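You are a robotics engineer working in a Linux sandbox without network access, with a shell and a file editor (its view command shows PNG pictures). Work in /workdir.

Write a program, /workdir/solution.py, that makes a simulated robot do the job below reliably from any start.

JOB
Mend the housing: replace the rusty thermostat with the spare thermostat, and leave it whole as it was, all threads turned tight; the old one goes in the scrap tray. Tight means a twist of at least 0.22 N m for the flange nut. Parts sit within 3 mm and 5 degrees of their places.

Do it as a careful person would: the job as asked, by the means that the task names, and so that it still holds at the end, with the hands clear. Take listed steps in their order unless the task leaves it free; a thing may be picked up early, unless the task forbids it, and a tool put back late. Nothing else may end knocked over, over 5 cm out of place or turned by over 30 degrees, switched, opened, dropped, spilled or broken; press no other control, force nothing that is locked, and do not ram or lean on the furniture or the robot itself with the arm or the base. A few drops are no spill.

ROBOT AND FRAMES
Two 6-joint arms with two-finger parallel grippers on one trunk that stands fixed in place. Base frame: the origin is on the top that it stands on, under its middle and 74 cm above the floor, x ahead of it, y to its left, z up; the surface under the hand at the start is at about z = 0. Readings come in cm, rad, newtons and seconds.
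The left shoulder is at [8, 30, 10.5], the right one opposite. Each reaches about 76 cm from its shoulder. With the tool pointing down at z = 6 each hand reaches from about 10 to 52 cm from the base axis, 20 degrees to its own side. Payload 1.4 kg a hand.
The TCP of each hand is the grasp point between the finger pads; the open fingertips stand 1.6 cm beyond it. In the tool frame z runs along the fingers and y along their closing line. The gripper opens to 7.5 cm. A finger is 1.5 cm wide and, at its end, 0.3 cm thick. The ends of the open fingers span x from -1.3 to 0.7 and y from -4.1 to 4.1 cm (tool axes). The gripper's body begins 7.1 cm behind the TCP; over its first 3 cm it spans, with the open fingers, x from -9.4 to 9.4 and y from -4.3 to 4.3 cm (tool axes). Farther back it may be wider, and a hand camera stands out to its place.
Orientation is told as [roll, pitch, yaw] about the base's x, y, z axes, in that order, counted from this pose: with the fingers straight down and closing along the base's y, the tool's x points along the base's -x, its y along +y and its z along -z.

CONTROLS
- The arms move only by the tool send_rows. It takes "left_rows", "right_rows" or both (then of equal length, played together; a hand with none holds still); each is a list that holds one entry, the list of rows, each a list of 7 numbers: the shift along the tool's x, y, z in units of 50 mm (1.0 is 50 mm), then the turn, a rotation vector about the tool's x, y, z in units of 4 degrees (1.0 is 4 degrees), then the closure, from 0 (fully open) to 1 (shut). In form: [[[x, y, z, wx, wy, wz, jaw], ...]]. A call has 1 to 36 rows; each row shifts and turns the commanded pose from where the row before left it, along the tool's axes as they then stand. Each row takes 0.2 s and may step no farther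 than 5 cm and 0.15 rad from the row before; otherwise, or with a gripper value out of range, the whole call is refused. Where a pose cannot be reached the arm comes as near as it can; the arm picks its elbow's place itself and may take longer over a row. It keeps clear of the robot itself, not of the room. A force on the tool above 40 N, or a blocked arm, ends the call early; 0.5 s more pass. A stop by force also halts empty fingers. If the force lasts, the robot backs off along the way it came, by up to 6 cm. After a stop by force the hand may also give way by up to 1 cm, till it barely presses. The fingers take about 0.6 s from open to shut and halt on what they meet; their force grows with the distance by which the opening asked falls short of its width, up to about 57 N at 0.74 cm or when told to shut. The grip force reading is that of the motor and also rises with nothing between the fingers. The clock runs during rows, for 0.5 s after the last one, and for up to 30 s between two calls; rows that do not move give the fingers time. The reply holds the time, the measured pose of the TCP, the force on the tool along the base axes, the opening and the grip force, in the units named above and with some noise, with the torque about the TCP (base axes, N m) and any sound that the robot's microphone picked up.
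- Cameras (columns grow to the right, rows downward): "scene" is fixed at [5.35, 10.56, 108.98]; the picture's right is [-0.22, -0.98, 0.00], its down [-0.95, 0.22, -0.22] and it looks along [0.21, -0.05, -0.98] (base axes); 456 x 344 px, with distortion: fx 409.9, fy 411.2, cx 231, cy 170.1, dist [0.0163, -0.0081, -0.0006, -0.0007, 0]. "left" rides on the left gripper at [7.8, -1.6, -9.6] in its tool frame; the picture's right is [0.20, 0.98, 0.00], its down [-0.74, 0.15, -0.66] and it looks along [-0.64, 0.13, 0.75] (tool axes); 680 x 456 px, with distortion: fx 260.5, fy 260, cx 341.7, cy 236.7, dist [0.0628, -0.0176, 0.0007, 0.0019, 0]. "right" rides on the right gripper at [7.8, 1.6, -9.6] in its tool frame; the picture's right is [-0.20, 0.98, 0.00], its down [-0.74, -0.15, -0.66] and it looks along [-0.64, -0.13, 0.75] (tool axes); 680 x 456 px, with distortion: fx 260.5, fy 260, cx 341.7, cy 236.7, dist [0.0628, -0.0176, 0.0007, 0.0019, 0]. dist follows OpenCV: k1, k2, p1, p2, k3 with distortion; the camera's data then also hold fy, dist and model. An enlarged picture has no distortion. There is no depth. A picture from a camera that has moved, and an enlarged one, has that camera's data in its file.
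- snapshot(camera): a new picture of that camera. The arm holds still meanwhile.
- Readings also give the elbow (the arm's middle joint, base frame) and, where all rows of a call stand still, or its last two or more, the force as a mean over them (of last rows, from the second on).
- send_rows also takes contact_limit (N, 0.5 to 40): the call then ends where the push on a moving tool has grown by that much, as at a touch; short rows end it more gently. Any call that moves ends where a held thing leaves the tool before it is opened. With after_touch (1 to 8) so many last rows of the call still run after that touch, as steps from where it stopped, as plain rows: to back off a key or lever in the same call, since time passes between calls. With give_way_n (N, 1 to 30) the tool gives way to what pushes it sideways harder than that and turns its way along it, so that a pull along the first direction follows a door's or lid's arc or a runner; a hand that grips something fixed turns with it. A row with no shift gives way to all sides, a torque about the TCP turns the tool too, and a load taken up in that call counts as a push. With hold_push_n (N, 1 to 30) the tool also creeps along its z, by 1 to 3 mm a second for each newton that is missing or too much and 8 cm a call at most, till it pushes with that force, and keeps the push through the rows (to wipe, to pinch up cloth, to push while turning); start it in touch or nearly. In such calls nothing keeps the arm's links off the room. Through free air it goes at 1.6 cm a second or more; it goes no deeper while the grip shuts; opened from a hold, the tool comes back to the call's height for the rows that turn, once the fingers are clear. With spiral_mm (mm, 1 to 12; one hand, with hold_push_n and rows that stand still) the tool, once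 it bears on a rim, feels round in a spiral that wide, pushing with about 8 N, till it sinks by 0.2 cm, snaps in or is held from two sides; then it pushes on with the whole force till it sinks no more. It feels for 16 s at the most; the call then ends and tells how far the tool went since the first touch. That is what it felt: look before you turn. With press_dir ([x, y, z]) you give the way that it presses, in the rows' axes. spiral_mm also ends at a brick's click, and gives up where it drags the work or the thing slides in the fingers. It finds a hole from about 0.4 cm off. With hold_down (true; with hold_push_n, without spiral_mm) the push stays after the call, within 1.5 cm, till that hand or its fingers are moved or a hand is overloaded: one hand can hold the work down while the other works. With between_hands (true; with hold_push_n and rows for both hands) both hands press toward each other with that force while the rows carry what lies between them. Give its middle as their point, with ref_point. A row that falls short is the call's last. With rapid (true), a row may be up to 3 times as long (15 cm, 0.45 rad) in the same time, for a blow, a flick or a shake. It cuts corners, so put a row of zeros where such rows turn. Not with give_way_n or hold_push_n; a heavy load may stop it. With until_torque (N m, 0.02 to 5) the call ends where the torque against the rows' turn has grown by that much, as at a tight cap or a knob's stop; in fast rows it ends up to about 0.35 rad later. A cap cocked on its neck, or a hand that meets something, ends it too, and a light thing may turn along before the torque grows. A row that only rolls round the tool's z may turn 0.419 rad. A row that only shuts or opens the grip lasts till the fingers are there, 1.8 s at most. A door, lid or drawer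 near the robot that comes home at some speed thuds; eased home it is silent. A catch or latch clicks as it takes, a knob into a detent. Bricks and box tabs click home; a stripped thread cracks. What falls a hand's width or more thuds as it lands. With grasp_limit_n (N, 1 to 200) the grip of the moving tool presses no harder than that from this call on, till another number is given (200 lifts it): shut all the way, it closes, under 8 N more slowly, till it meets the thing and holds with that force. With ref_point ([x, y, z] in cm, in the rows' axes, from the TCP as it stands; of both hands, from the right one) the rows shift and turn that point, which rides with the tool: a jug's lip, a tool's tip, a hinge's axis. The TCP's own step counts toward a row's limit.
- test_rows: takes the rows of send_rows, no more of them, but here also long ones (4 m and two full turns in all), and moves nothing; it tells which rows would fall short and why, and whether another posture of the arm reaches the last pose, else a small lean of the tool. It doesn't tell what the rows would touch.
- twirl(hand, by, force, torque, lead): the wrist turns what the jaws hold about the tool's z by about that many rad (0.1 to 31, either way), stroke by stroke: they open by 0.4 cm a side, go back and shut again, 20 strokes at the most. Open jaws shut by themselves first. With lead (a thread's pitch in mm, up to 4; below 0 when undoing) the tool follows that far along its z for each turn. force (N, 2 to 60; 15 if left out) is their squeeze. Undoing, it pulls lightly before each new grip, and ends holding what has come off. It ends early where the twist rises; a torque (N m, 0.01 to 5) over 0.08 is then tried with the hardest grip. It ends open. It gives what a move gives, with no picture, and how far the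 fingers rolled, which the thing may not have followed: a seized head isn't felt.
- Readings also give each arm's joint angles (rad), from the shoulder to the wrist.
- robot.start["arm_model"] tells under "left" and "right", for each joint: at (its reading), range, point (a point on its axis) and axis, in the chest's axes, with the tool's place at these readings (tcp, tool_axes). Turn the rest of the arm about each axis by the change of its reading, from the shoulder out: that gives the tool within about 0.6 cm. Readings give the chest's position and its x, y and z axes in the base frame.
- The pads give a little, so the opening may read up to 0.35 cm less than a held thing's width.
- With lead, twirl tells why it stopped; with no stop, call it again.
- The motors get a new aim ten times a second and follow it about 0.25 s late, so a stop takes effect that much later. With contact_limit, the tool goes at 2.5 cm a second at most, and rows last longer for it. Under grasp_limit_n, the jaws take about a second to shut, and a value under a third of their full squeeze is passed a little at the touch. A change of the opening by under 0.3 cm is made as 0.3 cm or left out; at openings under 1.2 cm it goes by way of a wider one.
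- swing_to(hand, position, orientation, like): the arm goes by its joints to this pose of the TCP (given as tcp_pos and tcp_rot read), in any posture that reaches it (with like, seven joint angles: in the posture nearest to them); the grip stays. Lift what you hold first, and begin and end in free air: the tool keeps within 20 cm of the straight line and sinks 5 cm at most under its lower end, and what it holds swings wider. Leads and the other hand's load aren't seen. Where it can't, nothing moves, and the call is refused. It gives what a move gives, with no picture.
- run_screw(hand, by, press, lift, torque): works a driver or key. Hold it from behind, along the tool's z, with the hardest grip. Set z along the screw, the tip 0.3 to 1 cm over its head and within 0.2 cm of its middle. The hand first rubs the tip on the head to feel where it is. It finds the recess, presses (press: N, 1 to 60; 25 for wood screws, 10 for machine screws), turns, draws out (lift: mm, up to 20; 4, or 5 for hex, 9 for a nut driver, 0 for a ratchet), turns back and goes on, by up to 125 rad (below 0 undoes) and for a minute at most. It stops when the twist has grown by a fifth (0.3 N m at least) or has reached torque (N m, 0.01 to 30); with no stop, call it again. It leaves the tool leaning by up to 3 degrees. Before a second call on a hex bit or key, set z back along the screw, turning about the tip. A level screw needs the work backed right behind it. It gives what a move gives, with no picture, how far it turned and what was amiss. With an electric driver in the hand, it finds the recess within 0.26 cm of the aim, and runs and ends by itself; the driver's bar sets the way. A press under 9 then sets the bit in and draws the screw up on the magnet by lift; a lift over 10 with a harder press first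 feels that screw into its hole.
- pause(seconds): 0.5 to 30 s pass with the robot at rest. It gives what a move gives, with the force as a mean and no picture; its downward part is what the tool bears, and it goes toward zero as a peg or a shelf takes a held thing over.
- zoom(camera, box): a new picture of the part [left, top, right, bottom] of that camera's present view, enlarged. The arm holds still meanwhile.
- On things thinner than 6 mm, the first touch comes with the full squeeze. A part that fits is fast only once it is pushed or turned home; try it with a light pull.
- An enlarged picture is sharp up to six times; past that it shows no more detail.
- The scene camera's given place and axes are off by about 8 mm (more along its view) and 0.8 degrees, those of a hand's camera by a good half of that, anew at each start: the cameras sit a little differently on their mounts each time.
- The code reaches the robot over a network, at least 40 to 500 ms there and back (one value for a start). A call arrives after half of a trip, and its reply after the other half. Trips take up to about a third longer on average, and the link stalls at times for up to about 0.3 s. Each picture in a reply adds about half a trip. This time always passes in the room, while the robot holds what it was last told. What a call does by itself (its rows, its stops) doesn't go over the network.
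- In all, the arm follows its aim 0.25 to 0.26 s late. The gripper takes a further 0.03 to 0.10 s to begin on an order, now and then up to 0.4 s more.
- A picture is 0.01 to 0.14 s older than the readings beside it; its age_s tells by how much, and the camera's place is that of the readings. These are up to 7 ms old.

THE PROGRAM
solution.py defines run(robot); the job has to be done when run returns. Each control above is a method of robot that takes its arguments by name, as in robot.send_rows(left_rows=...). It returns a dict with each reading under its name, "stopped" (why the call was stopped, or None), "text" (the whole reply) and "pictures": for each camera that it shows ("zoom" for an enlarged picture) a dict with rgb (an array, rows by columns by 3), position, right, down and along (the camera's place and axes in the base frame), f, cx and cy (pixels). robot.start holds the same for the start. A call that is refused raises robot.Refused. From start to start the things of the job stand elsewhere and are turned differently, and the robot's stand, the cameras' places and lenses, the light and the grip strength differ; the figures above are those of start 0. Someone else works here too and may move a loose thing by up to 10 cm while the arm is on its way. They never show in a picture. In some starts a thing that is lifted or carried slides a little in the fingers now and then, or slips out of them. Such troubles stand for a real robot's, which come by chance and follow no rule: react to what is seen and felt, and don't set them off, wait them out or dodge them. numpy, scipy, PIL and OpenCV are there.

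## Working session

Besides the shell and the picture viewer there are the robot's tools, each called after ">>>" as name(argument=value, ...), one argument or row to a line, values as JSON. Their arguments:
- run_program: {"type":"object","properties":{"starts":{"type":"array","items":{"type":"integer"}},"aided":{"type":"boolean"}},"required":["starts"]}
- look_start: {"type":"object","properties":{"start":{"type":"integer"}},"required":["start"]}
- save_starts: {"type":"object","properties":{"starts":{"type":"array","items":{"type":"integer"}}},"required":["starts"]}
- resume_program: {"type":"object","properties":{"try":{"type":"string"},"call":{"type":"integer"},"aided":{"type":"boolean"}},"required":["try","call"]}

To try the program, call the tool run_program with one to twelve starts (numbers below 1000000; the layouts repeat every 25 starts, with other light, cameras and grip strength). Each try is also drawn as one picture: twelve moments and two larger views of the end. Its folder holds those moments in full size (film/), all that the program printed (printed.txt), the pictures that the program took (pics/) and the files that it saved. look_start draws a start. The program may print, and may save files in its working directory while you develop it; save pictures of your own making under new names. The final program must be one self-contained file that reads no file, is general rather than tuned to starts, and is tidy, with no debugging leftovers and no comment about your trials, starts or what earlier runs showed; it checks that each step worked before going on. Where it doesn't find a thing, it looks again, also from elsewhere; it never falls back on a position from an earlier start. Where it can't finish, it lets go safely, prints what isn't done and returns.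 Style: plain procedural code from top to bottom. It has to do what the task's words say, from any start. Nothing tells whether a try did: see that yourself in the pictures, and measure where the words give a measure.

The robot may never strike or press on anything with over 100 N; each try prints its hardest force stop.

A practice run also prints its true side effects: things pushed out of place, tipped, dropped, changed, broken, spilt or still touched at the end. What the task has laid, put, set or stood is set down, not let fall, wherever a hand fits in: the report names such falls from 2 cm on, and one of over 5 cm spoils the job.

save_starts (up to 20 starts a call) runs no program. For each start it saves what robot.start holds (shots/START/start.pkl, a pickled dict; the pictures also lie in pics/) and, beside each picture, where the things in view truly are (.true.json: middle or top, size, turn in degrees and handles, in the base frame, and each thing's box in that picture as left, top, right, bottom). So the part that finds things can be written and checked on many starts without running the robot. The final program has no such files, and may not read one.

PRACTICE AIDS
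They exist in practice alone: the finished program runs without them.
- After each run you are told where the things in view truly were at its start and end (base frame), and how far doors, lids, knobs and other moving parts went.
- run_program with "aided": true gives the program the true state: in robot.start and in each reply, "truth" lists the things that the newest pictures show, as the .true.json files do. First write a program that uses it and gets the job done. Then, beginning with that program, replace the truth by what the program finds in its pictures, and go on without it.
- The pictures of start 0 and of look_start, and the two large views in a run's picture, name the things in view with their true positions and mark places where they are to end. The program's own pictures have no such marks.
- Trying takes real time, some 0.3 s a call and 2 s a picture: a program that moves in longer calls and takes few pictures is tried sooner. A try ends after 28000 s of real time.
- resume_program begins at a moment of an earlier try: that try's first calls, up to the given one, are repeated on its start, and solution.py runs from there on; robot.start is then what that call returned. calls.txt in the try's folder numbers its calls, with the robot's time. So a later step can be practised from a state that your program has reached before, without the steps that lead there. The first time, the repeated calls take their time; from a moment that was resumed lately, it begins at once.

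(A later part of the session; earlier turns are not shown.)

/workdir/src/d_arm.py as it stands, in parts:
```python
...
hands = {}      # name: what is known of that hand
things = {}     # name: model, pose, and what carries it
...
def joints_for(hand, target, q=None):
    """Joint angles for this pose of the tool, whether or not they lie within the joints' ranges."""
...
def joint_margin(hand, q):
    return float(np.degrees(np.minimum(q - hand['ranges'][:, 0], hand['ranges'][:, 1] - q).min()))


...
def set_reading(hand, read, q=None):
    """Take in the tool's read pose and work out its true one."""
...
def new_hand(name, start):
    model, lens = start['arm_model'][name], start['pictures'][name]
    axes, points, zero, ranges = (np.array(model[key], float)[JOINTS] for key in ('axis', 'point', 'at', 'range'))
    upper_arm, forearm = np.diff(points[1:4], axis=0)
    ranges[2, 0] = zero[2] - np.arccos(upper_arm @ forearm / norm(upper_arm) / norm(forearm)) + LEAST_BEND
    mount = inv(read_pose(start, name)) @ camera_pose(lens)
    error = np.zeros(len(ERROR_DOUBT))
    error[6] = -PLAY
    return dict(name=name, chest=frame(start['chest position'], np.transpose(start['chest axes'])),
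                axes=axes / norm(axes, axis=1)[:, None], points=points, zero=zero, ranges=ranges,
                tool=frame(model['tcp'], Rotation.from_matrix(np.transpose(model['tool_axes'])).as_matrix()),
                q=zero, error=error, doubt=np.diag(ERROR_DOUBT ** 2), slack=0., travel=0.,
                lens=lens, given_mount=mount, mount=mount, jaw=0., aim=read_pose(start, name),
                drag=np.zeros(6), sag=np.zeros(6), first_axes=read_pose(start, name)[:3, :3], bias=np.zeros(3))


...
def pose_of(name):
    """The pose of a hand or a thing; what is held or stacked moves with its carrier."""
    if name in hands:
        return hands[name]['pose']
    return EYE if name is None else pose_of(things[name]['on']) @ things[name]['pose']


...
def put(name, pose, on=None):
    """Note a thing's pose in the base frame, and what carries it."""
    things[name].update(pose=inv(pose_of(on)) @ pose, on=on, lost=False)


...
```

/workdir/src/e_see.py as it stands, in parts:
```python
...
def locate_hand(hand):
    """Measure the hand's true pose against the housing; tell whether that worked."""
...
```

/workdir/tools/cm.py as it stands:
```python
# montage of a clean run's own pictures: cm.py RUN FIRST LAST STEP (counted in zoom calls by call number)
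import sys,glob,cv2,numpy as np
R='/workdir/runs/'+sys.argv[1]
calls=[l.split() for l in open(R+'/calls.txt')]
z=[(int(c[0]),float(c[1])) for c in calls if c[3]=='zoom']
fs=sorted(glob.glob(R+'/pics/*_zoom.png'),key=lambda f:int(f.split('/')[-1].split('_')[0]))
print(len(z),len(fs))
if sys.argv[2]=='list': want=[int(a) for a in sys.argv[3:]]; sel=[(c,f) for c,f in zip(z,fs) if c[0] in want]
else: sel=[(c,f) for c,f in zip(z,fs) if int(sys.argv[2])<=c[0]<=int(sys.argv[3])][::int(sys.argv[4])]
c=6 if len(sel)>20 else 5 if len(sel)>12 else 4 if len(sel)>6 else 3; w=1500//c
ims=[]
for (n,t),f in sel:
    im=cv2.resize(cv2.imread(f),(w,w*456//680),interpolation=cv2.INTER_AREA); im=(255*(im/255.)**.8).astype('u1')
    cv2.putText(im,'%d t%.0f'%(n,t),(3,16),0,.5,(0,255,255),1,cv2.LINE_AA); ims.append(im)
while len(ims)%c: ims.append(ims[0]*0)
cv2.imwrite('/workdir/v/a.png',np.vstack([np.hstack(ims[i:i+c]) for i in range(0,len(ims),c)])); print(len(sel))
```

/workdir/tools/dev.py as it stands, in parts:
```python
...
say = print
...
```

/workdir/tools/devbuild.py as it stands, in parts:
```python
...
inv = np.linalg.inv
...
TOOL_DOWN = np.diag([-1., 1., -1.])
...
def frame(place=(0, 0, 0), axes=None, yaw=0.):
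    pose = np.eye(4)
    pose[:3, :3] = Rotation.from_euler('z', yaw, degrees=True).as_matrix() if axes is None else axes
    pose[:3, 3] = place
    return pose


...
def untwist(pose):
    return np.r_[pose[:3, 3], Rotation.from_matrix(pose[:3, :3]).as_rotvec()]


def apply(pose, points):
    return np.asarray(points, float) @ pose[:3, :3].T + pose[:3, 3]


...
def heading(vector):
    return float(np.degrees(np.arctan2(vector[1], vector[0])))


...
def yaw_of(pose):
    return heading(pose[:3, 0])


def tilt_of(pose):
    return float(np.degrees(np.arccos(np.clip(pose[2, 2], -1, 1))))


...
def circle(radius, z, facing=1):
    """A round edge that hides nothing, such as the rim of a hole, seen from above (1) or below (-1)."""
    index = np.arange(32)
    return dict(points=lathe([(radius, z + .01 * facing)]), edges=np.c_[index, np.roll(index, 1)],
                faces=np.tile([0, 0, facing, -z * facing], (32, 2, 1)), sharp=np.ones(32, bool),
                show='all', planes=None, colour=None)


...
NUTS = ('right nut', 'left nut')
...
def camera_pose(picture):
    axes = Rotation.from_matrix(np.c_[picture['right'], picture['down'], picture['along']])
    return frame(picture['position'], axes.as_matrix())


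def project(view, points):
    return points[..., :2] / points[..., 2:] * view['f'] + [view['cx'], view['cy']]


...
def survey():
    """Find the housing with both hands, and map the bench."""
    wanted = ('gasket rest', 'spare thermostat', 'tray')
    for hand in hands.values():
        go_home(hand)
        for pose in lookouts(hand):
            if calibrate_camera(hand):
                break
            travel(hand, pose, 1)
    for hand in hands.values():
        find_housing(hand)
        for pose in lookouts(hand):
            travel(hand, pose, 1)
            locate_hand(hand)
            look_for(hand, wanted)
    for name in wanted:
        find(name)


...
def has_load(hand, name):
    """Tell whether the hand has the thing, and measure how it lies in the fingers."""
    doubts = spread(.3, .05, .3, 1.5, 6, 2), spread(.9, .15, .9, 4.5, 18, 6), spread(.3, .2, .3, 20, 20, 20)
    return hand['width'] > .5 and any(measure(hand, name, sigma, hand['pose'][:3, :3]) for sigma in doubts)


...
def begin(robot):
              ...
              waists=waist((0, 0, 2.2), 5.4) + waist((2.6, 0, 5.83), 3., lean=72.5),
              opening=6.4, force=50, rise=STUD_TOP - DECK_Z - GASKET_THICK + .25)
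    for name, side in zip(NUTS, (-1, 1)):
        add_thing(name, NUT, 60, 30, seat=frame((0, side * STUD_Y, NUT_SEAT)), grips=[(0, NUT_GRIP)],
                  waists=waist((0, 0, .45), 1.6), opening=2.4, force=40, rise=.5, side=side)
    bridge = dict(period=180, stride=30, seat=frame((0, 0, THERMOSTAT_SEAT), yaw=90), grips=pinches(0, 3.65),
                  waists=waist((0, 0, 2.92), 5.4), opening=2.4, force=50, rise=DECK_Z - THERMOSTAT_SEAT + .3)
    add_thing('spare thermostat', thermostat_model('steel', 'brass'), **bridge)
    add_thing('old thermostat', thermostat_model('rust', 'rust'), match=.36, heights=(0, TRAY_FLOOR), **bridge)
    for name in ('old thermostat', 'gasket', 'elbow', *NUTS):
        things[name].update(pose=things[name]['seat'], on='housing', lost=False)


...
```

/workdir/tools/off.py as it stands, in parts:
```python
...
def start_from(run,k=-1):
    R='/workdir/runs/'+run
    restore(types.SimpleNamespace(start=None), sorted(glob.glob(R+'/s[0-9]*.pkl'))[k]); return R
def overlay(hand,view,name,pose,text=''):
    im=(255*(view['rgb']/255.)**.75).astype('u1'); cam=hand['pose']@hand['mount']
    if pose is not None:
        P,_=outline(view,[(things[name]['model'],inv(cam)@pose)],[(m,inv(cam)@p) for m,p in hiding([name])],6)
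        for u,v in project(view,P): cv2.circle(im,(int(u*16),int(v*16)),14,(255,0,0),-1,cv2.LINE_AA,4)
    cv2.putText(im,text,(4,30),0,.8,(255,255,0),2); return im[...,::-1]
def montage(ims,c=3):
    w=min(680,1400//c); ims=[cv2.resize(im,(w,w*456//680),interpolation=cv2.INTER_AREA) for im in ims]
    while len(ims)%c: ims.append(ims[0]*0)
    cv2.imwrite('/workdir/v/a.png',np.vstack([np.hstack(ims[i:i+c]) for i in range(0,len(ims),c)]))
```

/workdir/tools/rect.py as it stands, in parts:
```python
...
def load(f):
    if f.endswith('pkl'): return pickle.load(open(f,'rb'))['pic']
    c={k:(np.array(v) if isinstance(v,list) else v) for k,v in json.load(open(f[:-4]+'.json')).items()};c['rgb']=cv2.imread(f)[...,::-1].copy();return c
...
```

```bash
cd /workdir && cat > tools/cr.py <<'E'
# helpers for looking into a clean run offline
exec(open('/workdir/tools/off.py').read())
import json, os
os.makedirs('/tmp/w/o',exist_ok=True); os.chdir('/tmp/w/o')
def clean(run):
    R='/workdir/runs/'+run
    z=[int(l.split()[0]) for l in open(R+'/calls.txt') if 'zoom' in l]
    fs=sorted(glob.glob(R+'/pics/*_zoom.png'),key=lambda f:int(f.split('/')[-1].split('_')[0]))
    return dict(zip(z,fs))
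def cpic(hand,f):
    j=json.load(open(f[:-3]+'json')); j['rgb']=cv2.imread(f)[...,::-1].copy()
    read=camera_pose(j)@inv(hand['given_mount']); t=np.eye(3)-read[:3,:3]@hand['first_axes'].T
    read=frame(t@hand['bias'])@read
    set_reading(hand,read,joints_for(hand,read)); return j
E
cat > /tmp/w/m3.py <<'E'
exec(open('/workdir/tools/cr.py').read())
start_from('043_start170'); Z=clean('041_start170'); hand=hands['right']; hand['width']=2.15
for n in ('elbow','old thermostat',*NUTS): things[n].update(lost=True,on=None)
put('spare thermostat',pose_of('housing')@things['spare thermostat']['seat'],'housing')
things['gasket'].update(on='right',pose=inv(things['gasket']['grips'][0][1]))
cur=[None]
look=lambda h,c,r: cpic(h,Z[cur[0]])
ims=[]
for c in [657,661,664,667,671,674,677,686,695,704,714,718,727,736,745,755,764,773,782,791,801]:
    cur[0]=c; cpic(hand,Z[c]); ok=locate_hand(hand); m=_M[0]; cur[0]=c+1; ok2=has_load(hand,'gasket')
    g=inv(pose_of('housing'))@pose_of('gasket'); t=inv(pose_of('housing'))@hand['pose']@frame(axes=TOOL_DOWN)
    say(c,ok,'%.2f'%m,ok2,'%.2f'%_M[0],'gasket',g[:3,3],np.degrees(untwist(g)[3:]).round(1),'tool',t[:3,3],np.degrees(untwist(t)[3:]).round(1),'margin %.1f'%joint_margin(hand,hand['q']), np.degrees(np.minimum(hand['q']-hand['ranges'][:,0],hand['ranges'][:,1]-hand['q'])).round())
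    if c in (671,674,677,714): ims.append(overlay(hand,cpic(hand,Z[c+1]),'gasket',pose_of('gasket'),str(c)))
montage(ims,2)
E
python3 /tmp/w/m3.py
```

```text
  loc right True f32 m0.72 [ 0.17 -0.03 -0.11] [ 0.  -0.3 -0.2] bias [ 0.02 -0.03 -0.  ]
  meas gasket False f33 m0.16 [-0. -0.  0.] [ 0. -0.  0.] -> [-9.15  0.03 10.63] yaw -1.3 tilt 11.4
  meas gasket False f34 m0.19 [0. 0. 0.] [0. 0. 0.] -> [-9.15  0.03 10.63] yaw -1.3 tilt 11.4
  meas gasket False f35 m0.25 [0. 0. 0.] [0. 0. 0.] -> [-9.15  0.03 10.63] yaw -1.3 tilt 11.4
657 True 0.72 False 0.25 gasket [-9.15  0.03 10.63] [-1.1 11.4 -1.2] tool [-4.47 -0.04 11.07] [-1.1 11.4 -1.2] margin 4.2 [150. 100.  54.   4.  81.  89.]
  loc right True f36 m0.71 [-0.03 -0.    0.  ] [ 0.  0. -0.] bias [ 0.02 -0.03 -0.  ]
  meas gasket False f37 m0.18 [-0.01  0.   -0.  ] [0. 0. 0.] -> [-9.28  0.22 10.21] yaw -1.4 tilt 9.8
  meas gasket False f38 m0.17 [0. 0. 0.] [0. 0. 0.] -> [-9.28  0.22 10.21] yaw -1.4 tilt 9.8
  meas gasket False f39 m0.23 [0. 0. 0.] [0. 0. 0.] -> [-9.28  0.22 10.21] yaw -1.4 tilt 9.8
661 True 0.71 False 0.23 gasket [-9.28  0.22 10.21] [-1.2  9.7 -1.3] tool [-4.62  0.13 10.78] [-1.2  9.7 -1.3] margin 6.2 [150. 101.  56.   6.  81.  89.]
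  loc right True f40 m0.75 [-0.01 -0.01  0.01] [ 0.  -0.1  0. ] bias [ 0.02 -0.03 -0.  ]
  meas gasket False f41 m0.18 [ 0. -0.  0.] [-0. -0.  0.] -> [-9.27  0.29  9.17] yaw -1.4 tilt 9.5
  meas gasket False f42 m0.16 [0. 0. 0.] [0. 0. 0.] -> [-9.27  0.29  9.17] yaw -1.4 tilt 9.5
  meas gasket False f43 m0.26 [0. 0. 0.] [0. 0. 0.] -> [-9.27  0.29  9.17] yaw -1.4 tilt 9.5
664 True 0.75 False 0.26 gasket [-9.27  0.29  9.17] [-1.2  9.4 -1.3] tool [-4.61  0.2   9.77] [-1.2  9.4 -1.3] margin 8.7 [149. 101.  58.   9.  82.  88.]
  loc right True f44 m0.72 [ 0.02  0.02 -0.03] [ 0. -0. -0.] bias [ 0.02 -0.03 -0.  ]
  meas gasket False f45 m0.14 [-0.  0. -0.] [ 0.  0. -0.] -> [-9.28  0.3  10.02] yaw -1.6 tilt 9.4
  meas gasket False f46 m0.17 [0. 0. 0.] [0. 0. 0.] -> [-9.28  0.3  10.02] yaw -1.6 tilt 9.4
  meas gasket False f47 m0.23 [0. 0. 0.] [0. 0. 0.] -> [-9.28  0.3  10.02] yaw -1.6 tilt 9.4
667 True 0.72 False 0.23 gasket [-9.28  0.3  10.02] [-1.3  9.3 -1.5] tool [-4.62  0.21 10.62] [-1.3  9.3 -1.5] margin 6.7 [149. 101.  56.   7.  82.  88.]
  loc right True f48 m0.71 [ 0.01 -0.02  0.  ] [-0.  -0.  -0.1] bias [ 0.02 -0.03 -0.  ]
  meas gasket False f49 m0.14 [0. 0. 0.] [0. 0. 0.] -> [-9.13  0.19 10.57] yaw -1.5 tilt 13.4
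  meas gasket False f50 m0.20 [0. 0. 0.] [0. 0. 0.] -> [-9.13  0.19 10.57] yaw -1.5 tilt 13.4
  meas gasket False f51 m0.27 [0. 0. 0.] [0. 0. 0.] -> [-9.13  0.19 10.57] yaw -1.5 tilt 13.4
671 True 0.71 False 0.27 gasket [-9.13  0.19 10.57] [-1.2 13.3 -1.3] tool [-4.44  0.1  10.85] [-1.2 13.3 -1.3] margin 2.8 [151.  98.  52.   3.  80.  90.]
  loc right True f52 m0.75 [-0.02 -0.01  0.01] [-0. -0.  0.] bias [ 0.02 -0.03 -0.  ]
  meas gasket False f53 m0.17 [-0.   -0.    0.01] [-0.  0. -0.] -> [-9.22  0.14  9.48] yaw -1.4 tilt 13.3
  meas gasket False f54 m0.22 [0. 0. 0.] [0. 0. 0.] -> [-9.22  0.14  9.48] yaw -1.4 tilt 13.3
  meas gasket False f55 m0.25 [0. 0. 0.] [0. 0. 0.] -> [-9.22  0.14  9.48] yaw -1.4 tilt 13.3
674 True 0.75 False 0.25 gasket [-9.22  0.14  9.48] [-1.2 13.3 -1.3] tool [-4.53  0.06  9.77] [-1.2 13.3 -1.3] margin 5.3 [151.  98.  55.   5.  80.  90.]
  loc right True f56 m0.73 [ 0.02 -0.   -0.01] [ 0. -0. -0.] bias [ 0.02 -0.03 -0.  ]
  meas gasket False f57 m0.16 [ 0.    0.01 -0.  ] [ 0. -0. -0.] -> [-9.31  0.11 10.42] yaw -1.5 tilt 13.6
  meas gasket False f58 m0.22 [0. 0. 0.] [0. 0. 0.] -> [-9.31  0.11 10.42] yaw -1.5 tilt 13.6
  meas gasket False f59 m0.21 [0. 0. 0.] [0. 0. 0.] -> [-9.31  0.11 10.42] yaw -1.5 tilt 13.6
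677 True 0.73 False 0.21 gasket [-9.31  0.11 10.42] [-1.3 13.6 -1.3] tool [-4.62  0.02 10.68] [-1.3 13.6 -1.3] margin 3.0 [151.  98.  53.   3.  80.  90.]
  loc right True f60 m0.70 [ 0.04 -0.1  -0.03] [-0.1 -0.1 -0.1] bias [ 0.02 -0.03 -0.  ]
  meas gasket False f61 m0.16 [ 0.    0.   -0.02] [-0.  0.  0.] -> [-9.21  0.08 10.57] yaw -1.0 tilt 17.5
  meas gasket False f62 m0.14 [0. 0. 0.] [0. 0. 0.] -> [-9.21  0.08 10.57] yaw -1.0 tilt 17.5
  meas gasket False f63 m0.18 [0. 0. 0.] [0. 0. 0.] -> [-9.21  0.08 10.57] yaw -1.0 tilt 17.5
686 True 0.70 False 0.18 gasket [-9.21  0.08 10.57] [-0.  17.5 -0.9] tool [-4.51  0.   10.5 ] [-0.  17.5 -0.9] margin 0.5 [152.  95.  51.   0.  78.  92.]
  loc right True f64 m0.71 [-0.05  0.13  0.04] [ 0.2 -0.   0.2] bias [ 0.02 -0.03 -0.  ]
  meas gasket False f65 m0.16 [-0.  0. -0.] [ 0. -0. -0.] -> [-9.26  0.23 10.55] yaw -1.0 tilt 17.6
  meas gasket False f66 m0.15 [0. 0. 0.] [0. 0. 0.] -> [-9.26  0.23 10.55] yaw -1.0 tilt 17.6
  meas gasket False f67 m0.20 [0. 0. 0.] [0. 0. 0.] -> [-9.26  0.23 10.55] yaw -1.0 tilt 17.6
695 True 0.71 False 0.20 gasket [-9.26  0.23 10.55] [-0.  17.6 -1. ] tool [-4.56  0.15 10.48] [-0.  17.6 -1. ] margin 0.5 [152.  94.  51.   1.  78.  91.]
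  loc right True f68 m0.71 [ 0.03 -0.07  0.  ] [-0.  -0.  -0.1] bias [ 0.02 -0.03 -0.  ]
  meas gasket False f69 m0.12 [ 0.  0. -0.] [-0. -0. -0.] -> [-9.18  0.12 10.4 ] yaw -1.2 tilt 17.9
  meas gasket False f70 m0.15 [0. 0. 0.] [0. 0. 0.] -> [-9.18  0.12 10.4 ] yaw -1.2 tilt 17.9
  meas gasket False f71 m0.25 [0. 0. 0.] [0. 0. 0.] -> [-9.18  0.12 10.4 ] yaw -1.2 tilt 17.9
704 True 0.71 False 0.25 gasket [-9.18  0.12 10.4 ] [ 0.1 17.9 -1.1] tool [-4.48  0.03 10.3 ] [ 0.1 17.9 -1.1] margin 0.6 [152.  94.  51.   1.  78.  92.]
  loc right True f72 m0.75 [ 0.02 -0.04  0.01] [-0.1 -0.  -0. ] bias [ 0.02 -0.03 -0.  ]
  meas gasket False f73 m0.12 [-0.    0.01 -0.01] [-0.  0.  0.] -> [-9.27  0.35  9.41] yaw -2.0 tilt 16.5
  meas gasket False f74 m0.21 [0. 0. 0.] [0. 0. 0.] -> [-9.27  0.35  9.41] yaw -2.0 tilt 16.5
  meas gasket False f75 m0.18 [0. 0. 0.] [0. 0. 0.] -> [-9.27  0.35  9.41] yaw -2.0 tilt 16.5
714 True 0.75 False 0.18 gasket [-9.27  0.35  9.41] [-0.  16.5 -1.9] tool [-4.57  0.19  9.42] [-0.  16.5 -1.9] margin 3.8 [151.  95.  54.   4.  78.  90.]
  loc right True f76 m0.71 [-0.05  0.13 -0.03] [0.1 0.  0.2] bias [ 0.02 -0.03 -0.  ]
  meas gasket False f77 m0.11 [ 0.  0. -0.] [ 0. -0. -0.] -> [-9.28  0.22 10.24] yaw -2.0 tilt 17.0
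  meas gasket False f78 m0.23 [0. 0. 0.] [0. 0. 0.] -> [-9.28  0.22 10.24] yaw -2.0 tilt 17.0
  meas gasket False f79 m0.17 [0. 0. 0.] [0. 0. 0.] -> [-9.28  0.22 10.24] yaw -2.0 tilt 17.0
718 True 0.71 False 0.17 gasket [-9.28  0.22 10.24] [ 0.  17.  -1.9] tool [-4.59  0.06 10.22] [ 0.  17.  -1.9] margin 1.7 [152.  95.  52.   2.  78.  91.]
  loc right True f80 m0.70 [ 0.04 -0.08  0.  ] [-0.1 -0.  -0.1] bias [ 0.02 -0.03 -0.  ]
  meas gasket False f81 m0.14 [-0. -0. -0.] [-0. -0.  0.] -> [-9.14  0.25 10.34] yaw -1.5 tilt 18.9
  meas gasket False f82 m0.48 [0. 0. 0.] [0. 0. 0.] -> [-9.14  0.25 10.34] yaw -1.5 tilt 18.9
  meas gasket False f83 m0.25 [0. 0. 0.] [0. 0. 0.] -> [-9.14  0.25 10.34] yaw -1.5 tilt 18.9
727 True 0.70 False 0.25 gasket [-9.14  0.25 10.34] [ 0.9 18.9 -1.6] tool [-4.45  0.11 10.16] [ 0.9 18.9 -1.6] margin 0.4 [152.  93.  51.   0.  76.  92.]
  loc right True f84 m0.70 [-0.04  0.09  0.  ] [ 0.  -0.   0.2] bias [ 0.02 -0.03 -0.  ]
  meas gasket False f85 m0.18 [ 0. -0. -0.] [-0. -0.  0.] -> [-9.16  0.16 10.2 ] yaw -1.7 tilt 19.0
  meas gasket False f86 m0.43 [0. 0. 0.] [0. 0. 0.] -> [-9.16  0.16 10.2 ] yaw -1.7 tilt 19.0
  meas gasket False f87 m0.15 [0. 0. 0.] [0. 0. 0.] -> [-9.16  0.16 10.2 ] yaw -1.7 tilt 19.0
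736 True 0.70 False 0.15 gasket [-9.16  0.16 10.2 ] [ 1.  19.  -1.8] tool [-4.47  0.   10.01] [ 1.  19.  -1.8] margin 0.7 [153.  93.  51.   1.  76.  92.]
  loc right True f88 m0.69 [ 0.01 -0.03  0.  ] [-0.  0. -0.] bias [ 0.02 -0.03 -0.  ]
  meas gasket False f89 m0.13 [-0.01  0.01 -0.  ] [-0. -0.  0.] -> [-9.14  0.33 10.25] yaw -1.7 tilt 19.0
  meas gasket False f90 m0.21 [0. 0. 0.] [0. 0. 0.] -> [-9.14  0.33 10.25] yaw -1.7 tilt 19.0
  meas gasket False f91 m0.18 [0. 0. 0.] [0. 0. 0.] -> [-9.14  0.33 10.25] yaw -1.7 tilt 19.0
745 True 0.69 False 0.18 gasket [-9.14  0.33 10.25] [ 0.9 19.  -1.8] tool [-4.45  0.17 10.06] [ 0.9 19.  -1.8] margin 0.6 [152.  93.  51.   1.  76.  92.]
  loc right True f92 m0.74 [-0.01 -0.    0.03] [ 0.1 -0.  -0. ] bias [ 0.02 -0.03 -0.  ]
  meas gasket False f93 m0.13 [ 0. -0.  0.] [-0. -0. -0.] -> [-9.2   0.18  9.57] yaw -2.0 tilt 17.7
  meas gasket False f94 m0.19 [0. 0. 0.] [0. 0. 0.] -> [-9.2   0.18  9.57] yaw -2.0 tilt 17.7
  meas gasket False f95 m0.24 [0. 0. 0.] [0. 0. 0.] -> [-9.2   0.18  9.57] yaw -2.0 tilt 17.7
755 True 0.74 False 0.24 gasket [-9.2   0.18  9.57] [-0.2 17.7 -1.9] tool [-4.51  0.03  9.48] [-0.2 17.7 -1.9] margin 2.5 [152.  94.  52.   2.  78.  91.]
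  loc right True f96 m0.76 [-0.01  0.02 -0.03] [-0.   0.1  0. ] bias [ 0.02 -0.03 -0.  ]
  meas gasket False f97 m0.15 [ 0.03  0.01 -0.02] [-0.  -0.1 -0. ] -> [-9.22  0.04  8.34] yaw -1.5 tilt 7.7
  meas gasket False f98 m0.24 [0. 0. 0.] [0. 0. 0.] -> [-9.22  0.04  8.34] yaw -1.5 tilt 7.7
  meas gasket False f99 m0.28 [0. 0. 0.] [0. 0. 0.] -> [-9.22  0.04  8.34] yaw -1.5 tilt 7.7
764 True 0.76 False 0.28 gasket [-9.22  0.04  8.34] [ 3.8  6.6 -1.7] tool [-4.59 -0.17  9.16] [ 3.8  6.6 -1.7] margin 14.6 [152. 101.  64.  15.  78.  90.]
  loc right True f100 m0.70 [ 0.09 -0.08 -0.  ] [-0.  -0.1 -0.2] bias [ 0.02 -0.03 -0.  ]
  meas gasket False f101 m0.12 [ 0.01 -0.    0.01] [ 0. -0. -0.] -> [-9.21  0.24 10.19] yaw -1.7 tilt 19.2
  meas gasket False f102 m0.45 [0. 0. 0.] [0. 0. 0.] -> [-9.21  0.24 10.19] yaw -1.7 tilt 19.2
  meas gasket False f103 m0.18 [0. 0. 0.] [0. 0. 0.] -> [-9.21  0.24 10.19] yaw -1.7 tilt 19.2
773 True 0.70 False 0.18 gasket [-9.21  0.24 10.19] [ 0.7 19.2 -1.8] tool [-4.51  0.09  9.99] [ 0.7 19.2 -1.8] margin 0.5 [152.  93.  51.   1.  76.  92.]
  loc right True f104 m0.69 [-0.05  0.03  0.01] [0.1 0.1 0.1] bias [ 0.02 -0.03 -0.  ]
  meas gasket False f105 m0.14 [ 0. -0.  0.] [-0. -0.  0.] -> [-9.19  0.17 10.14] yaw -1.9 tilt 19.6
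  meas gasket False f106 m0.20 [0. 0. 0.] [0. 0. 0.] -> [-9.19  0.17 10.14] yaw -1.9 tilt 19.6
  meas gasket False f107 m0.16 [0. 0. 0.] [0. 0. 0.] -> [-9.19  0.17 10.14] yaw -1.9 tilt 19.6
782 True 0.69 False 0.16 gasket [-9.19  0.17 10.14] [ 1.2 19.6 -2. ] tool [-4.5 -0.   9.9] [ 1.2 19.6 -2. ] margin 0.7 [153.  93.  51.   1.  76.  92.]
  loc right True f108 m0.70 [ 0.01  0.   -0.02] [-0.  -0.1  0. ] bias [ 0.02 -0.03 -0.  ]
  meas gasket False f109 m0.13 [ 0.  0. -0.] [ 0. -0. -0.] -> [-9.23  0.22 10.1 ] yaw -1.8 tilt 19.7
  meas gasket False f110 m0.48 [0. 0. 0.] [0. 0. 0.] -> [-9.23  0.22 10.1 ] yaw -1.8 tilt 19.7
  meas gasket False f111 m0.43 [0. 0. 0.] [0. 0. 0.] -> [-9.23  0.22 10.1 ] yaw -1.8 tilt 19.7
791 True 0.70 False 0.43 gasket [-9.23  0.22 10.1 ] [ 1.2 19.7 -1.9] tool [-4.54  0.06  9.85] [ 1.2 19.7 -1.9] margin 0.7 [153.  93.  51.   1.  76.  92.]
  loc right True f112 m0.71 [-0.07  0.07  0.05] [0.1 0.1 0.1] bias [ 0.02 -0.03 -0.  ]
  meas gasket False f113 m0.17 [ 0.  0. -0.] [ 0. -0. -0.] -> [-9.22  0.18  9.49] yaw -2.2 tilt 18.3
  meas gasket False f114 m0.29 [0. 0. 0.] [0. 0. 0.] -> [-9.22  0.18  9.49] yaw -2.2 tilt 18.3
  meas gasket False f115 m0.16 [0. 0. 0.] [0. 0. 0.] -> [-9.22  0.18  9.49] yaw -2.2 tilt 18.3
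801 True 0.71 False 0.16 gasket [-9.22  0.18  9.49] [ 0.4 18.3 -2.2] tool [-4.53  0.    9.36] [ 0.4 18.3 -2.2] margin 2.7 [152.  94.  53.   3.  77.  91.]
```

View /workdir/v/a.png

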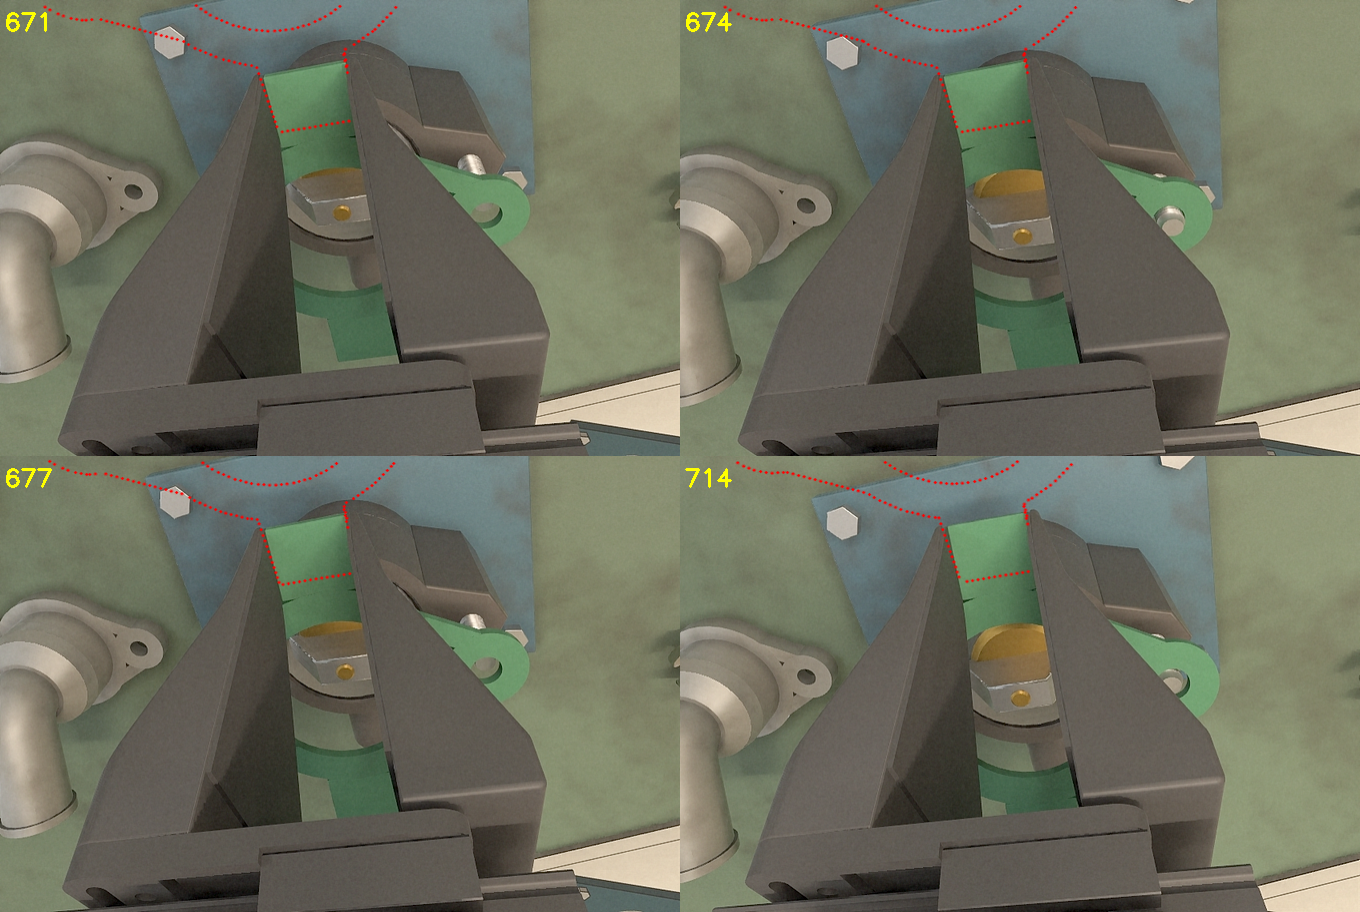

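```bash
cd /workdir && sed -i "s/things\['gasket'\]\['grips'\]\[0\]\[1\]/things['gasket']['grips'][8][1]/; s/^cur=\[None\]/cur=[None]; print=lambda *a: None/" /tmp/w/m3.py && sed -i 's/,801\]:/,801]:/' /tmp/w/m3.py && cat >> /tmp/w/m3.py <<'E'
for c in (815,818,824): v=cpic(hand,Z[c]); say(c,hand['pose'][:3,3],heading(-hand['pose'][:3,0]),'gasket',pose_of('gasket')[:3,3],yaw_of(pose_of('gasket')),tilt_of(pose_of('gasket')))
montage(ims+[cpic(hand,Z[c])['rgb'][...,::-1] for c in (815,824)],3)
E
python3 /tmp/w/m3.py | cut -c1-170; sed -n '808,826p' runs/041_start170/calls.txt | tr '\n' ';'
```

```text
657 True 0.86 True 0.76 gasket [ 0.07 -0.15  9.39] [-1.  -0.6  0. ] tool [-4.47 -0.04 11.07] [-1.1 11.3 -1.1] margin 4.2 [150. 100.  54.   4.  81.  89.]
661 True 0.91 True 0.78 gasket [-0.06  0.02  9.16] [ 0.  -0.3 -0.1] tool [-4.61  0.13 10.78] [-1.2  9.7 -1.2] margin 6.2 [150. 101.  56.   6.  81.  89.]
664 True 0.91 True 0.80 gasket [-0.01  0.07  8.41] [-0.1 -4.6  0. ] tool [-4.6   0.2   9.78] [-1.3  9.4 -1.3] margin 8.7 [149. 101.  58.   9.  82.  88.]
667 True 0.91 True 0.78 gasket [-0.02  0.07  9.28] [-0.3 -4.5 -0.1] tool [-4.6   0.2  10.63] [-1.3  9.4 -1.4] margin 6.7 [149. 101.  56.   7.  82.  88.]
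671 True 0.87 True 0.77 gasket [ 0.05 -0.03  9.2 ] [-0.2 -0.2 -0.1] tool [-4.41  0.09 10.85] [-1.2 13.3 -1.2] margin 2.8 [151.  98.  52.   3.  80.  90.]
674 True 0.89 True 0.72 gasket [-0.06 -0.06  8.41] [-1.  -4.1  0. ] tool [-4.52  0.05  9.77] [-1.2 13.3 -1.2] margin 5.3 [151.  98.  55.   5.  80.  90.]
677 True 0.89 True 0.72 gasket [-0.17 -0.1   9.35] [-1.5 -3.8 -0.2] tool [-4.6   0.02 10.69] [-1.3 13.6 -1.2] margin 3.0 [151.  98.  53.   3.  80.  90.]
686 True 0.83 True 0.76 gasket [-0.15 -0.06  8.92] [ 0.3 -0.3  0.1] tool [-4.48  0.02 10.52] [-0.  17.6 -0.9] margin 0.5 [152.  95.  51.   0.  78.  92.]
695 True 0.84 True 0.77 gasket [-0.2   0.07  8.9 ] [ 0.4 -0.7  0. ] tool [-4.54  0.15 10.5 ] [-0.  17.7 -1. ] margin 0.5 [152.  94.  51.   1.  78.  91.]
704 True 0.83 True 0.75 gasket [-0.11 -0.04  8.79] [ 1.4 -2.1  0.1] tool [-4.46  0.05 10.32] [ 0.1 18.  -1.1] margin 0.6 [152.  94.  51.   1.  78.  92.]
714 True 0.83 True 0.79 gasket [-0.2   0.05  8.61] [  2.7 -12.1  -0.8] tool [-4.56  0.2   9.43] [-0.1 16.6 -1.9] margin 3.8 [151.  95.  54.   4.  78.  90.]
718 True 0.83 True 0.79 gasket [-0.23 -0.09  9.45] [  2.8 -13.3  -0.5] tool [-4.57  0.05 10.23] [-0.  17.1 -1.9] margin 1.7 [152.  95.  52.   2.  78.  91.]
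727 True 0.82 True 0.80 gasket [-0.12 -0.02  9.25] [  4.  -11.7  -0.5] tool [-4.43  0.1  10.17] [ 0.9 19.  -1.6] margin 0.4 [152.  93.  51.   0.  76.  92.]
736 True 0.82 True 0.79 gasket [-0.13 -0.15  9.1 ] [  3.8 -11.6  -0.8] tool [-4.44 -0.02 10.02] [ 1.1 19.1 -1.8] margin 0.7 [153.  93.  51.   1.  76.  92.]
745 True 0.82 True 0.78 gasket [-0.12  0.03  9.16] [  4.  -11.8  -0.6] tool [-4.43  0.16 10.08] [ 1.  19.1 -1.8] margin 0.6 [152.  93.  51.   1.  76.  92.]
755 True 0.84 True 0.78 gasket [-0.16 -0.12  8.73] [  2.7 -13.6  -0.5] tool [-4.48  0.03  9.5 ] [-0.2 17.8 -1.9] margin 2.5 [152.  94.  52.   2.  78.  91.]
764 True 0.92 True 0.80 gasket [-0.19 -0.32  9.22] [  6.8 -24.4  -1. ] tool [-4.59 -0.17  9.17] [ 3.9  6.7 -1.7] margin 14.6 [152. 101.  64.  15.  78.  90.]
773 True 0.82 True 0.78 gasket [-0.19 -0.04  9.12] [  3.9 -12.1  -0.6] tool [-4.5   0.09 10.  ] [ 0.7 19.3 -1.8] margin 0.5 [152.  93.  51.   1.  76.  92.]
782 True 0.80 True 0.78 gasket [-0.2  -0.12  9.02] [  4.2 -12.4  -0.7] tool [-4.5   0.02  9.9 ] [ 1.2 19.7 -2. ] margin 0.7 [153.  93.  51.   1.  76.  92.]
791 True 0.81 True 0.78 gasket [-0.23 -0.06  9.03] [  4.  -13.1  -0.6] tool [-4.52  0.07  9.86] [ 1.2 19.7 -1.9] margin 0.7 [153.  93.  51.   1.  76.  92.]
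801 True 0.83 True 0.77 gasket [-0.22 -0.13  8.74] [  3.1 -16.   -0.5] tool [-4.51  0.01  9.36] [ 0.4 18.4 -2.2] margin 2.7 [152.  94.  53.   3.  77.  91.]
815 [ 29.61 -48.69   7.09] 25.011301298583536 gasket [ 33.13 -46.96   5.26] 28.655402029510494 0.9361908354460865
818 [ 29.59 -48.77   3.09] 25.137984228305314 gasket [ 33.05 -47.07   1.12] 28.2873048430797 3.0189272960149425
824 [ 29.48 -48.84   4.09] 27.143846276905588 gasket [ 32.87 -47.06   2.05] 29.094475583115898 4.693609241863899
808 1091.6 s send_rows;809 1092.6 s send_rows;810 1092.7 s zoom;811 1094.7 s send_rows;812 1101.1 s send_rows;813 1102.1 s swing_to;814 1103.0 s swing_to;815 1103.1 s zoom;816 1103.3 s zoom;817 1105.2 s send_rows;818 1105.3 s zoom;819 1106.4 s send_rows;820 1108.4 s send_rows;821 1109.2 s send_rows;822 1110.1 s send_rows;823 1111.3 s send_rows;824 1111.4 s zoom;825 1114.5 s send_rows;826 1115.3 s send_rows;
```

View /workdir/v/a.png

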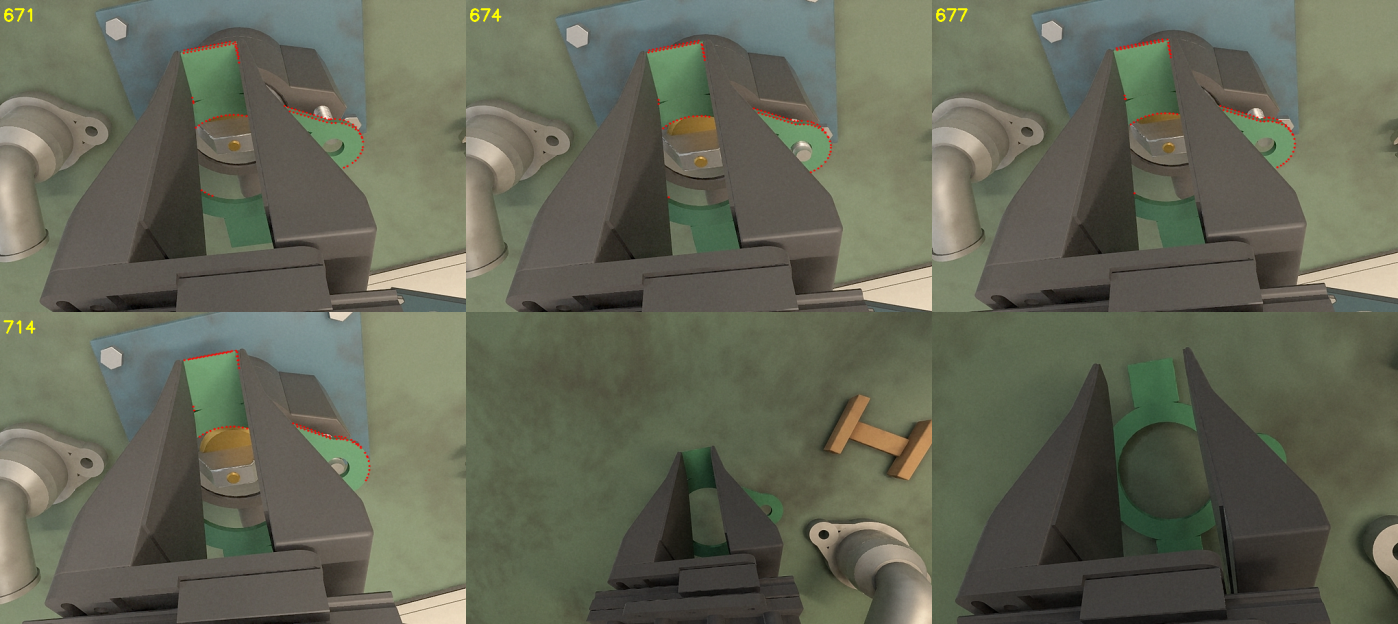

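```bash
cd /workdir && grep -h "^ *[0-9]* *[0-9]* insert [rl] \[ *-\?4\.[0-9]* *-\?0\." runs/0[23]*/log.txt runs/040*/log.txt | awk '{gsub(/\[/," "); print ($5<0?"near":"far")}' | sort | uniq -c; python3 tools/cm.py 041_start166 500 860 3
```

```text
     28 far
      7 near
286 286
40
```

View /workdir/v/a.png

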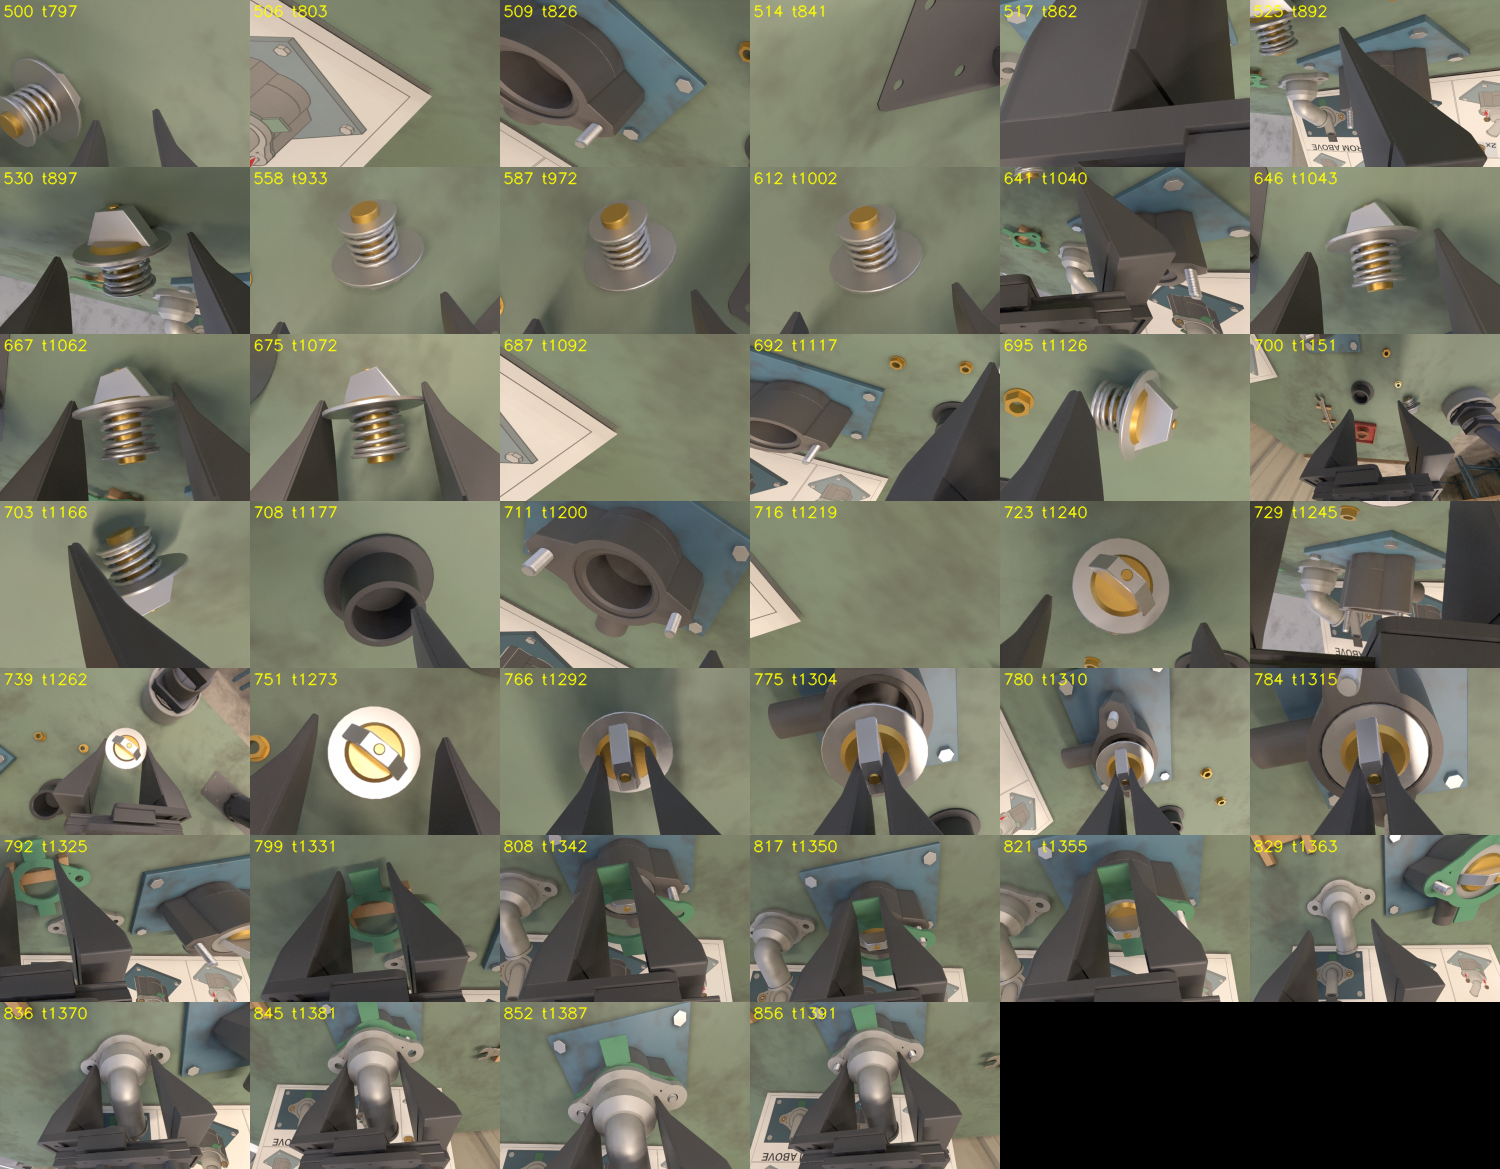

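```bash
cd /workdir && ls runs/041_start166/film; cat > /tmp/w/m4.py <<'E'
exec(open('/workdir/tools/cr.py').read())
start_from('043_start166'); Z=clean('041_start166'); hand=hands['right']; P=pose_of('spare thermostat')[:3,3]; say('spare',P,'housing',pose_of('housing')[:3,3])
ims=[]
for c,f in Z.items():
    if 55<c<503:
        j=json.load(open(f[:-3]+'json'))
        if j['position'][1]>8 and abs(j['position'][1])>12: side='left?'
        v=cpic(hand,f); p=apply(inv(hand['pose']@hand['mount']),P+[0,0,2.5]); px=project(v,p)
        vis=p[2]>3 and 0<px[0]<680 and 0<px[1]<456
        if c>380 or vis: say(c,hand['pose'][:3,3].round(1),round(heading(-hand['pose'][:3,0])),'VIS' if vis else '',end=' | ')
        if vis: im=v['rgb'][...,::-1].copy(); cv2.circle(im,tuple(int(a) for a in px),40,(0,0,255),2); cv2.putText(im,str(c),(4,40),0,1.4,(0,255,255),3); ims.append(im)
montage(ims[-12:],4)
E
python3 /tmp/w/m4.py
```

```text
00_0s.png
01_48s.png
02_121s.png
03_196s.png
04_306s.png
05_577s.png
06_715s.png
07_980s.png
08_1210s.png
09_1490s.png
10_2035s.png
11_2194s.png
spare [ 11.65 -18.11  -0.15] housing [ 32.17 -24.39   0.  ]
58 [20.3 41.7 18.5] -48 VIS | 212 [ 21.1 -15.6   7.1] -53 VIS | 381 [18.  -7.9  2.9] 77  | 387 [18.  -7.9  4. ] 77  | 391 [ 32.2 -24.4  12. ] -3  | 392 [ 32.2 -24.4  12. ] -3  | 394 [ 32.2 -24.4  11.3] -3  | 395 [ 32.2 -24.4  11.3] -3  | 397 [ 32.2 -24.4   9.8] -3  | 398 [ 32.2 -24.4   9.8] -3  | 403 [ 32.2 -24.4  11. ] -3  | 404 [ 32.2 -24.4  11. ] -3  | 405 [ 32.2 -24.4  11. ] -3  | 407 [ 32.2 -24.5  12.6] 5  | 408 [ 32.2 -24.5  12.6] 5  | 409 [ 32.2 -24.5  12.6] 5  | 411 [ 32.3 -24.6  12.2] -3  | 414 [ 33.1 -39.7   8. ] -3  | 415 [ 33.1 -39.7   8. ] -3  | 416 [ 33.1 -39.7   8. ] -3  | 419 [ 33.2 -39.6   3.8] -3  | 425 [ 33.4 -39.6   5.2] -3  | 430 [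 27.4 -24.3  10.5] -3  | 431 [ 27.4 -24.3  10.5] -3  | 435 [ 27.3 -24.2   9.4] -3  | 436 [ 27.3 -24.2   9.4] -3  | 438 [ 27.5 -24.2   8.1] -3  | 439 [ 27.5 -24.2   8.1] -3  | 443 [ 27.4 -24.1  10.6] -3  | 446 [ 18.6 -43.7   6.4] -3  | 447 [ 18.6 -43.7   6.4] -3  | 448 [ 18.7 -43.7   6.4] -3  | 450 [ 18.5 -43.7   3.4] -3  | 457 [ 18.9 -43.9   4.5] -4  | 461 [ 32.3 -24.2  11.1] 87  | 462 [ 32.3 -24.2  11.1] 87  | 465 [ 32.2 -24.   10.4] 87  | 466 [ 32.2 -24.   10.4] 87  | 471 [ 32.2 -24.1   8.8] 87  | 472 [ 32.2 -24.1   8.8] 87  | 477 [ 32.2 -24.   12.7] 87  | 480 [30.5 11.5 10.7] 178  | 481 [30.5 11.5 10.7] 178  | 486 [30.5 11.9  6.7] 178  | 492 [30.6 12.1  8.4] 178  | 498 [ 13.6 -16.7   7.7] 39  | 499 [ 13.6 -16.7   7.7] 39 VIS | 500 [ 13.6 -16.7   7.7] 39 VIS | 
```

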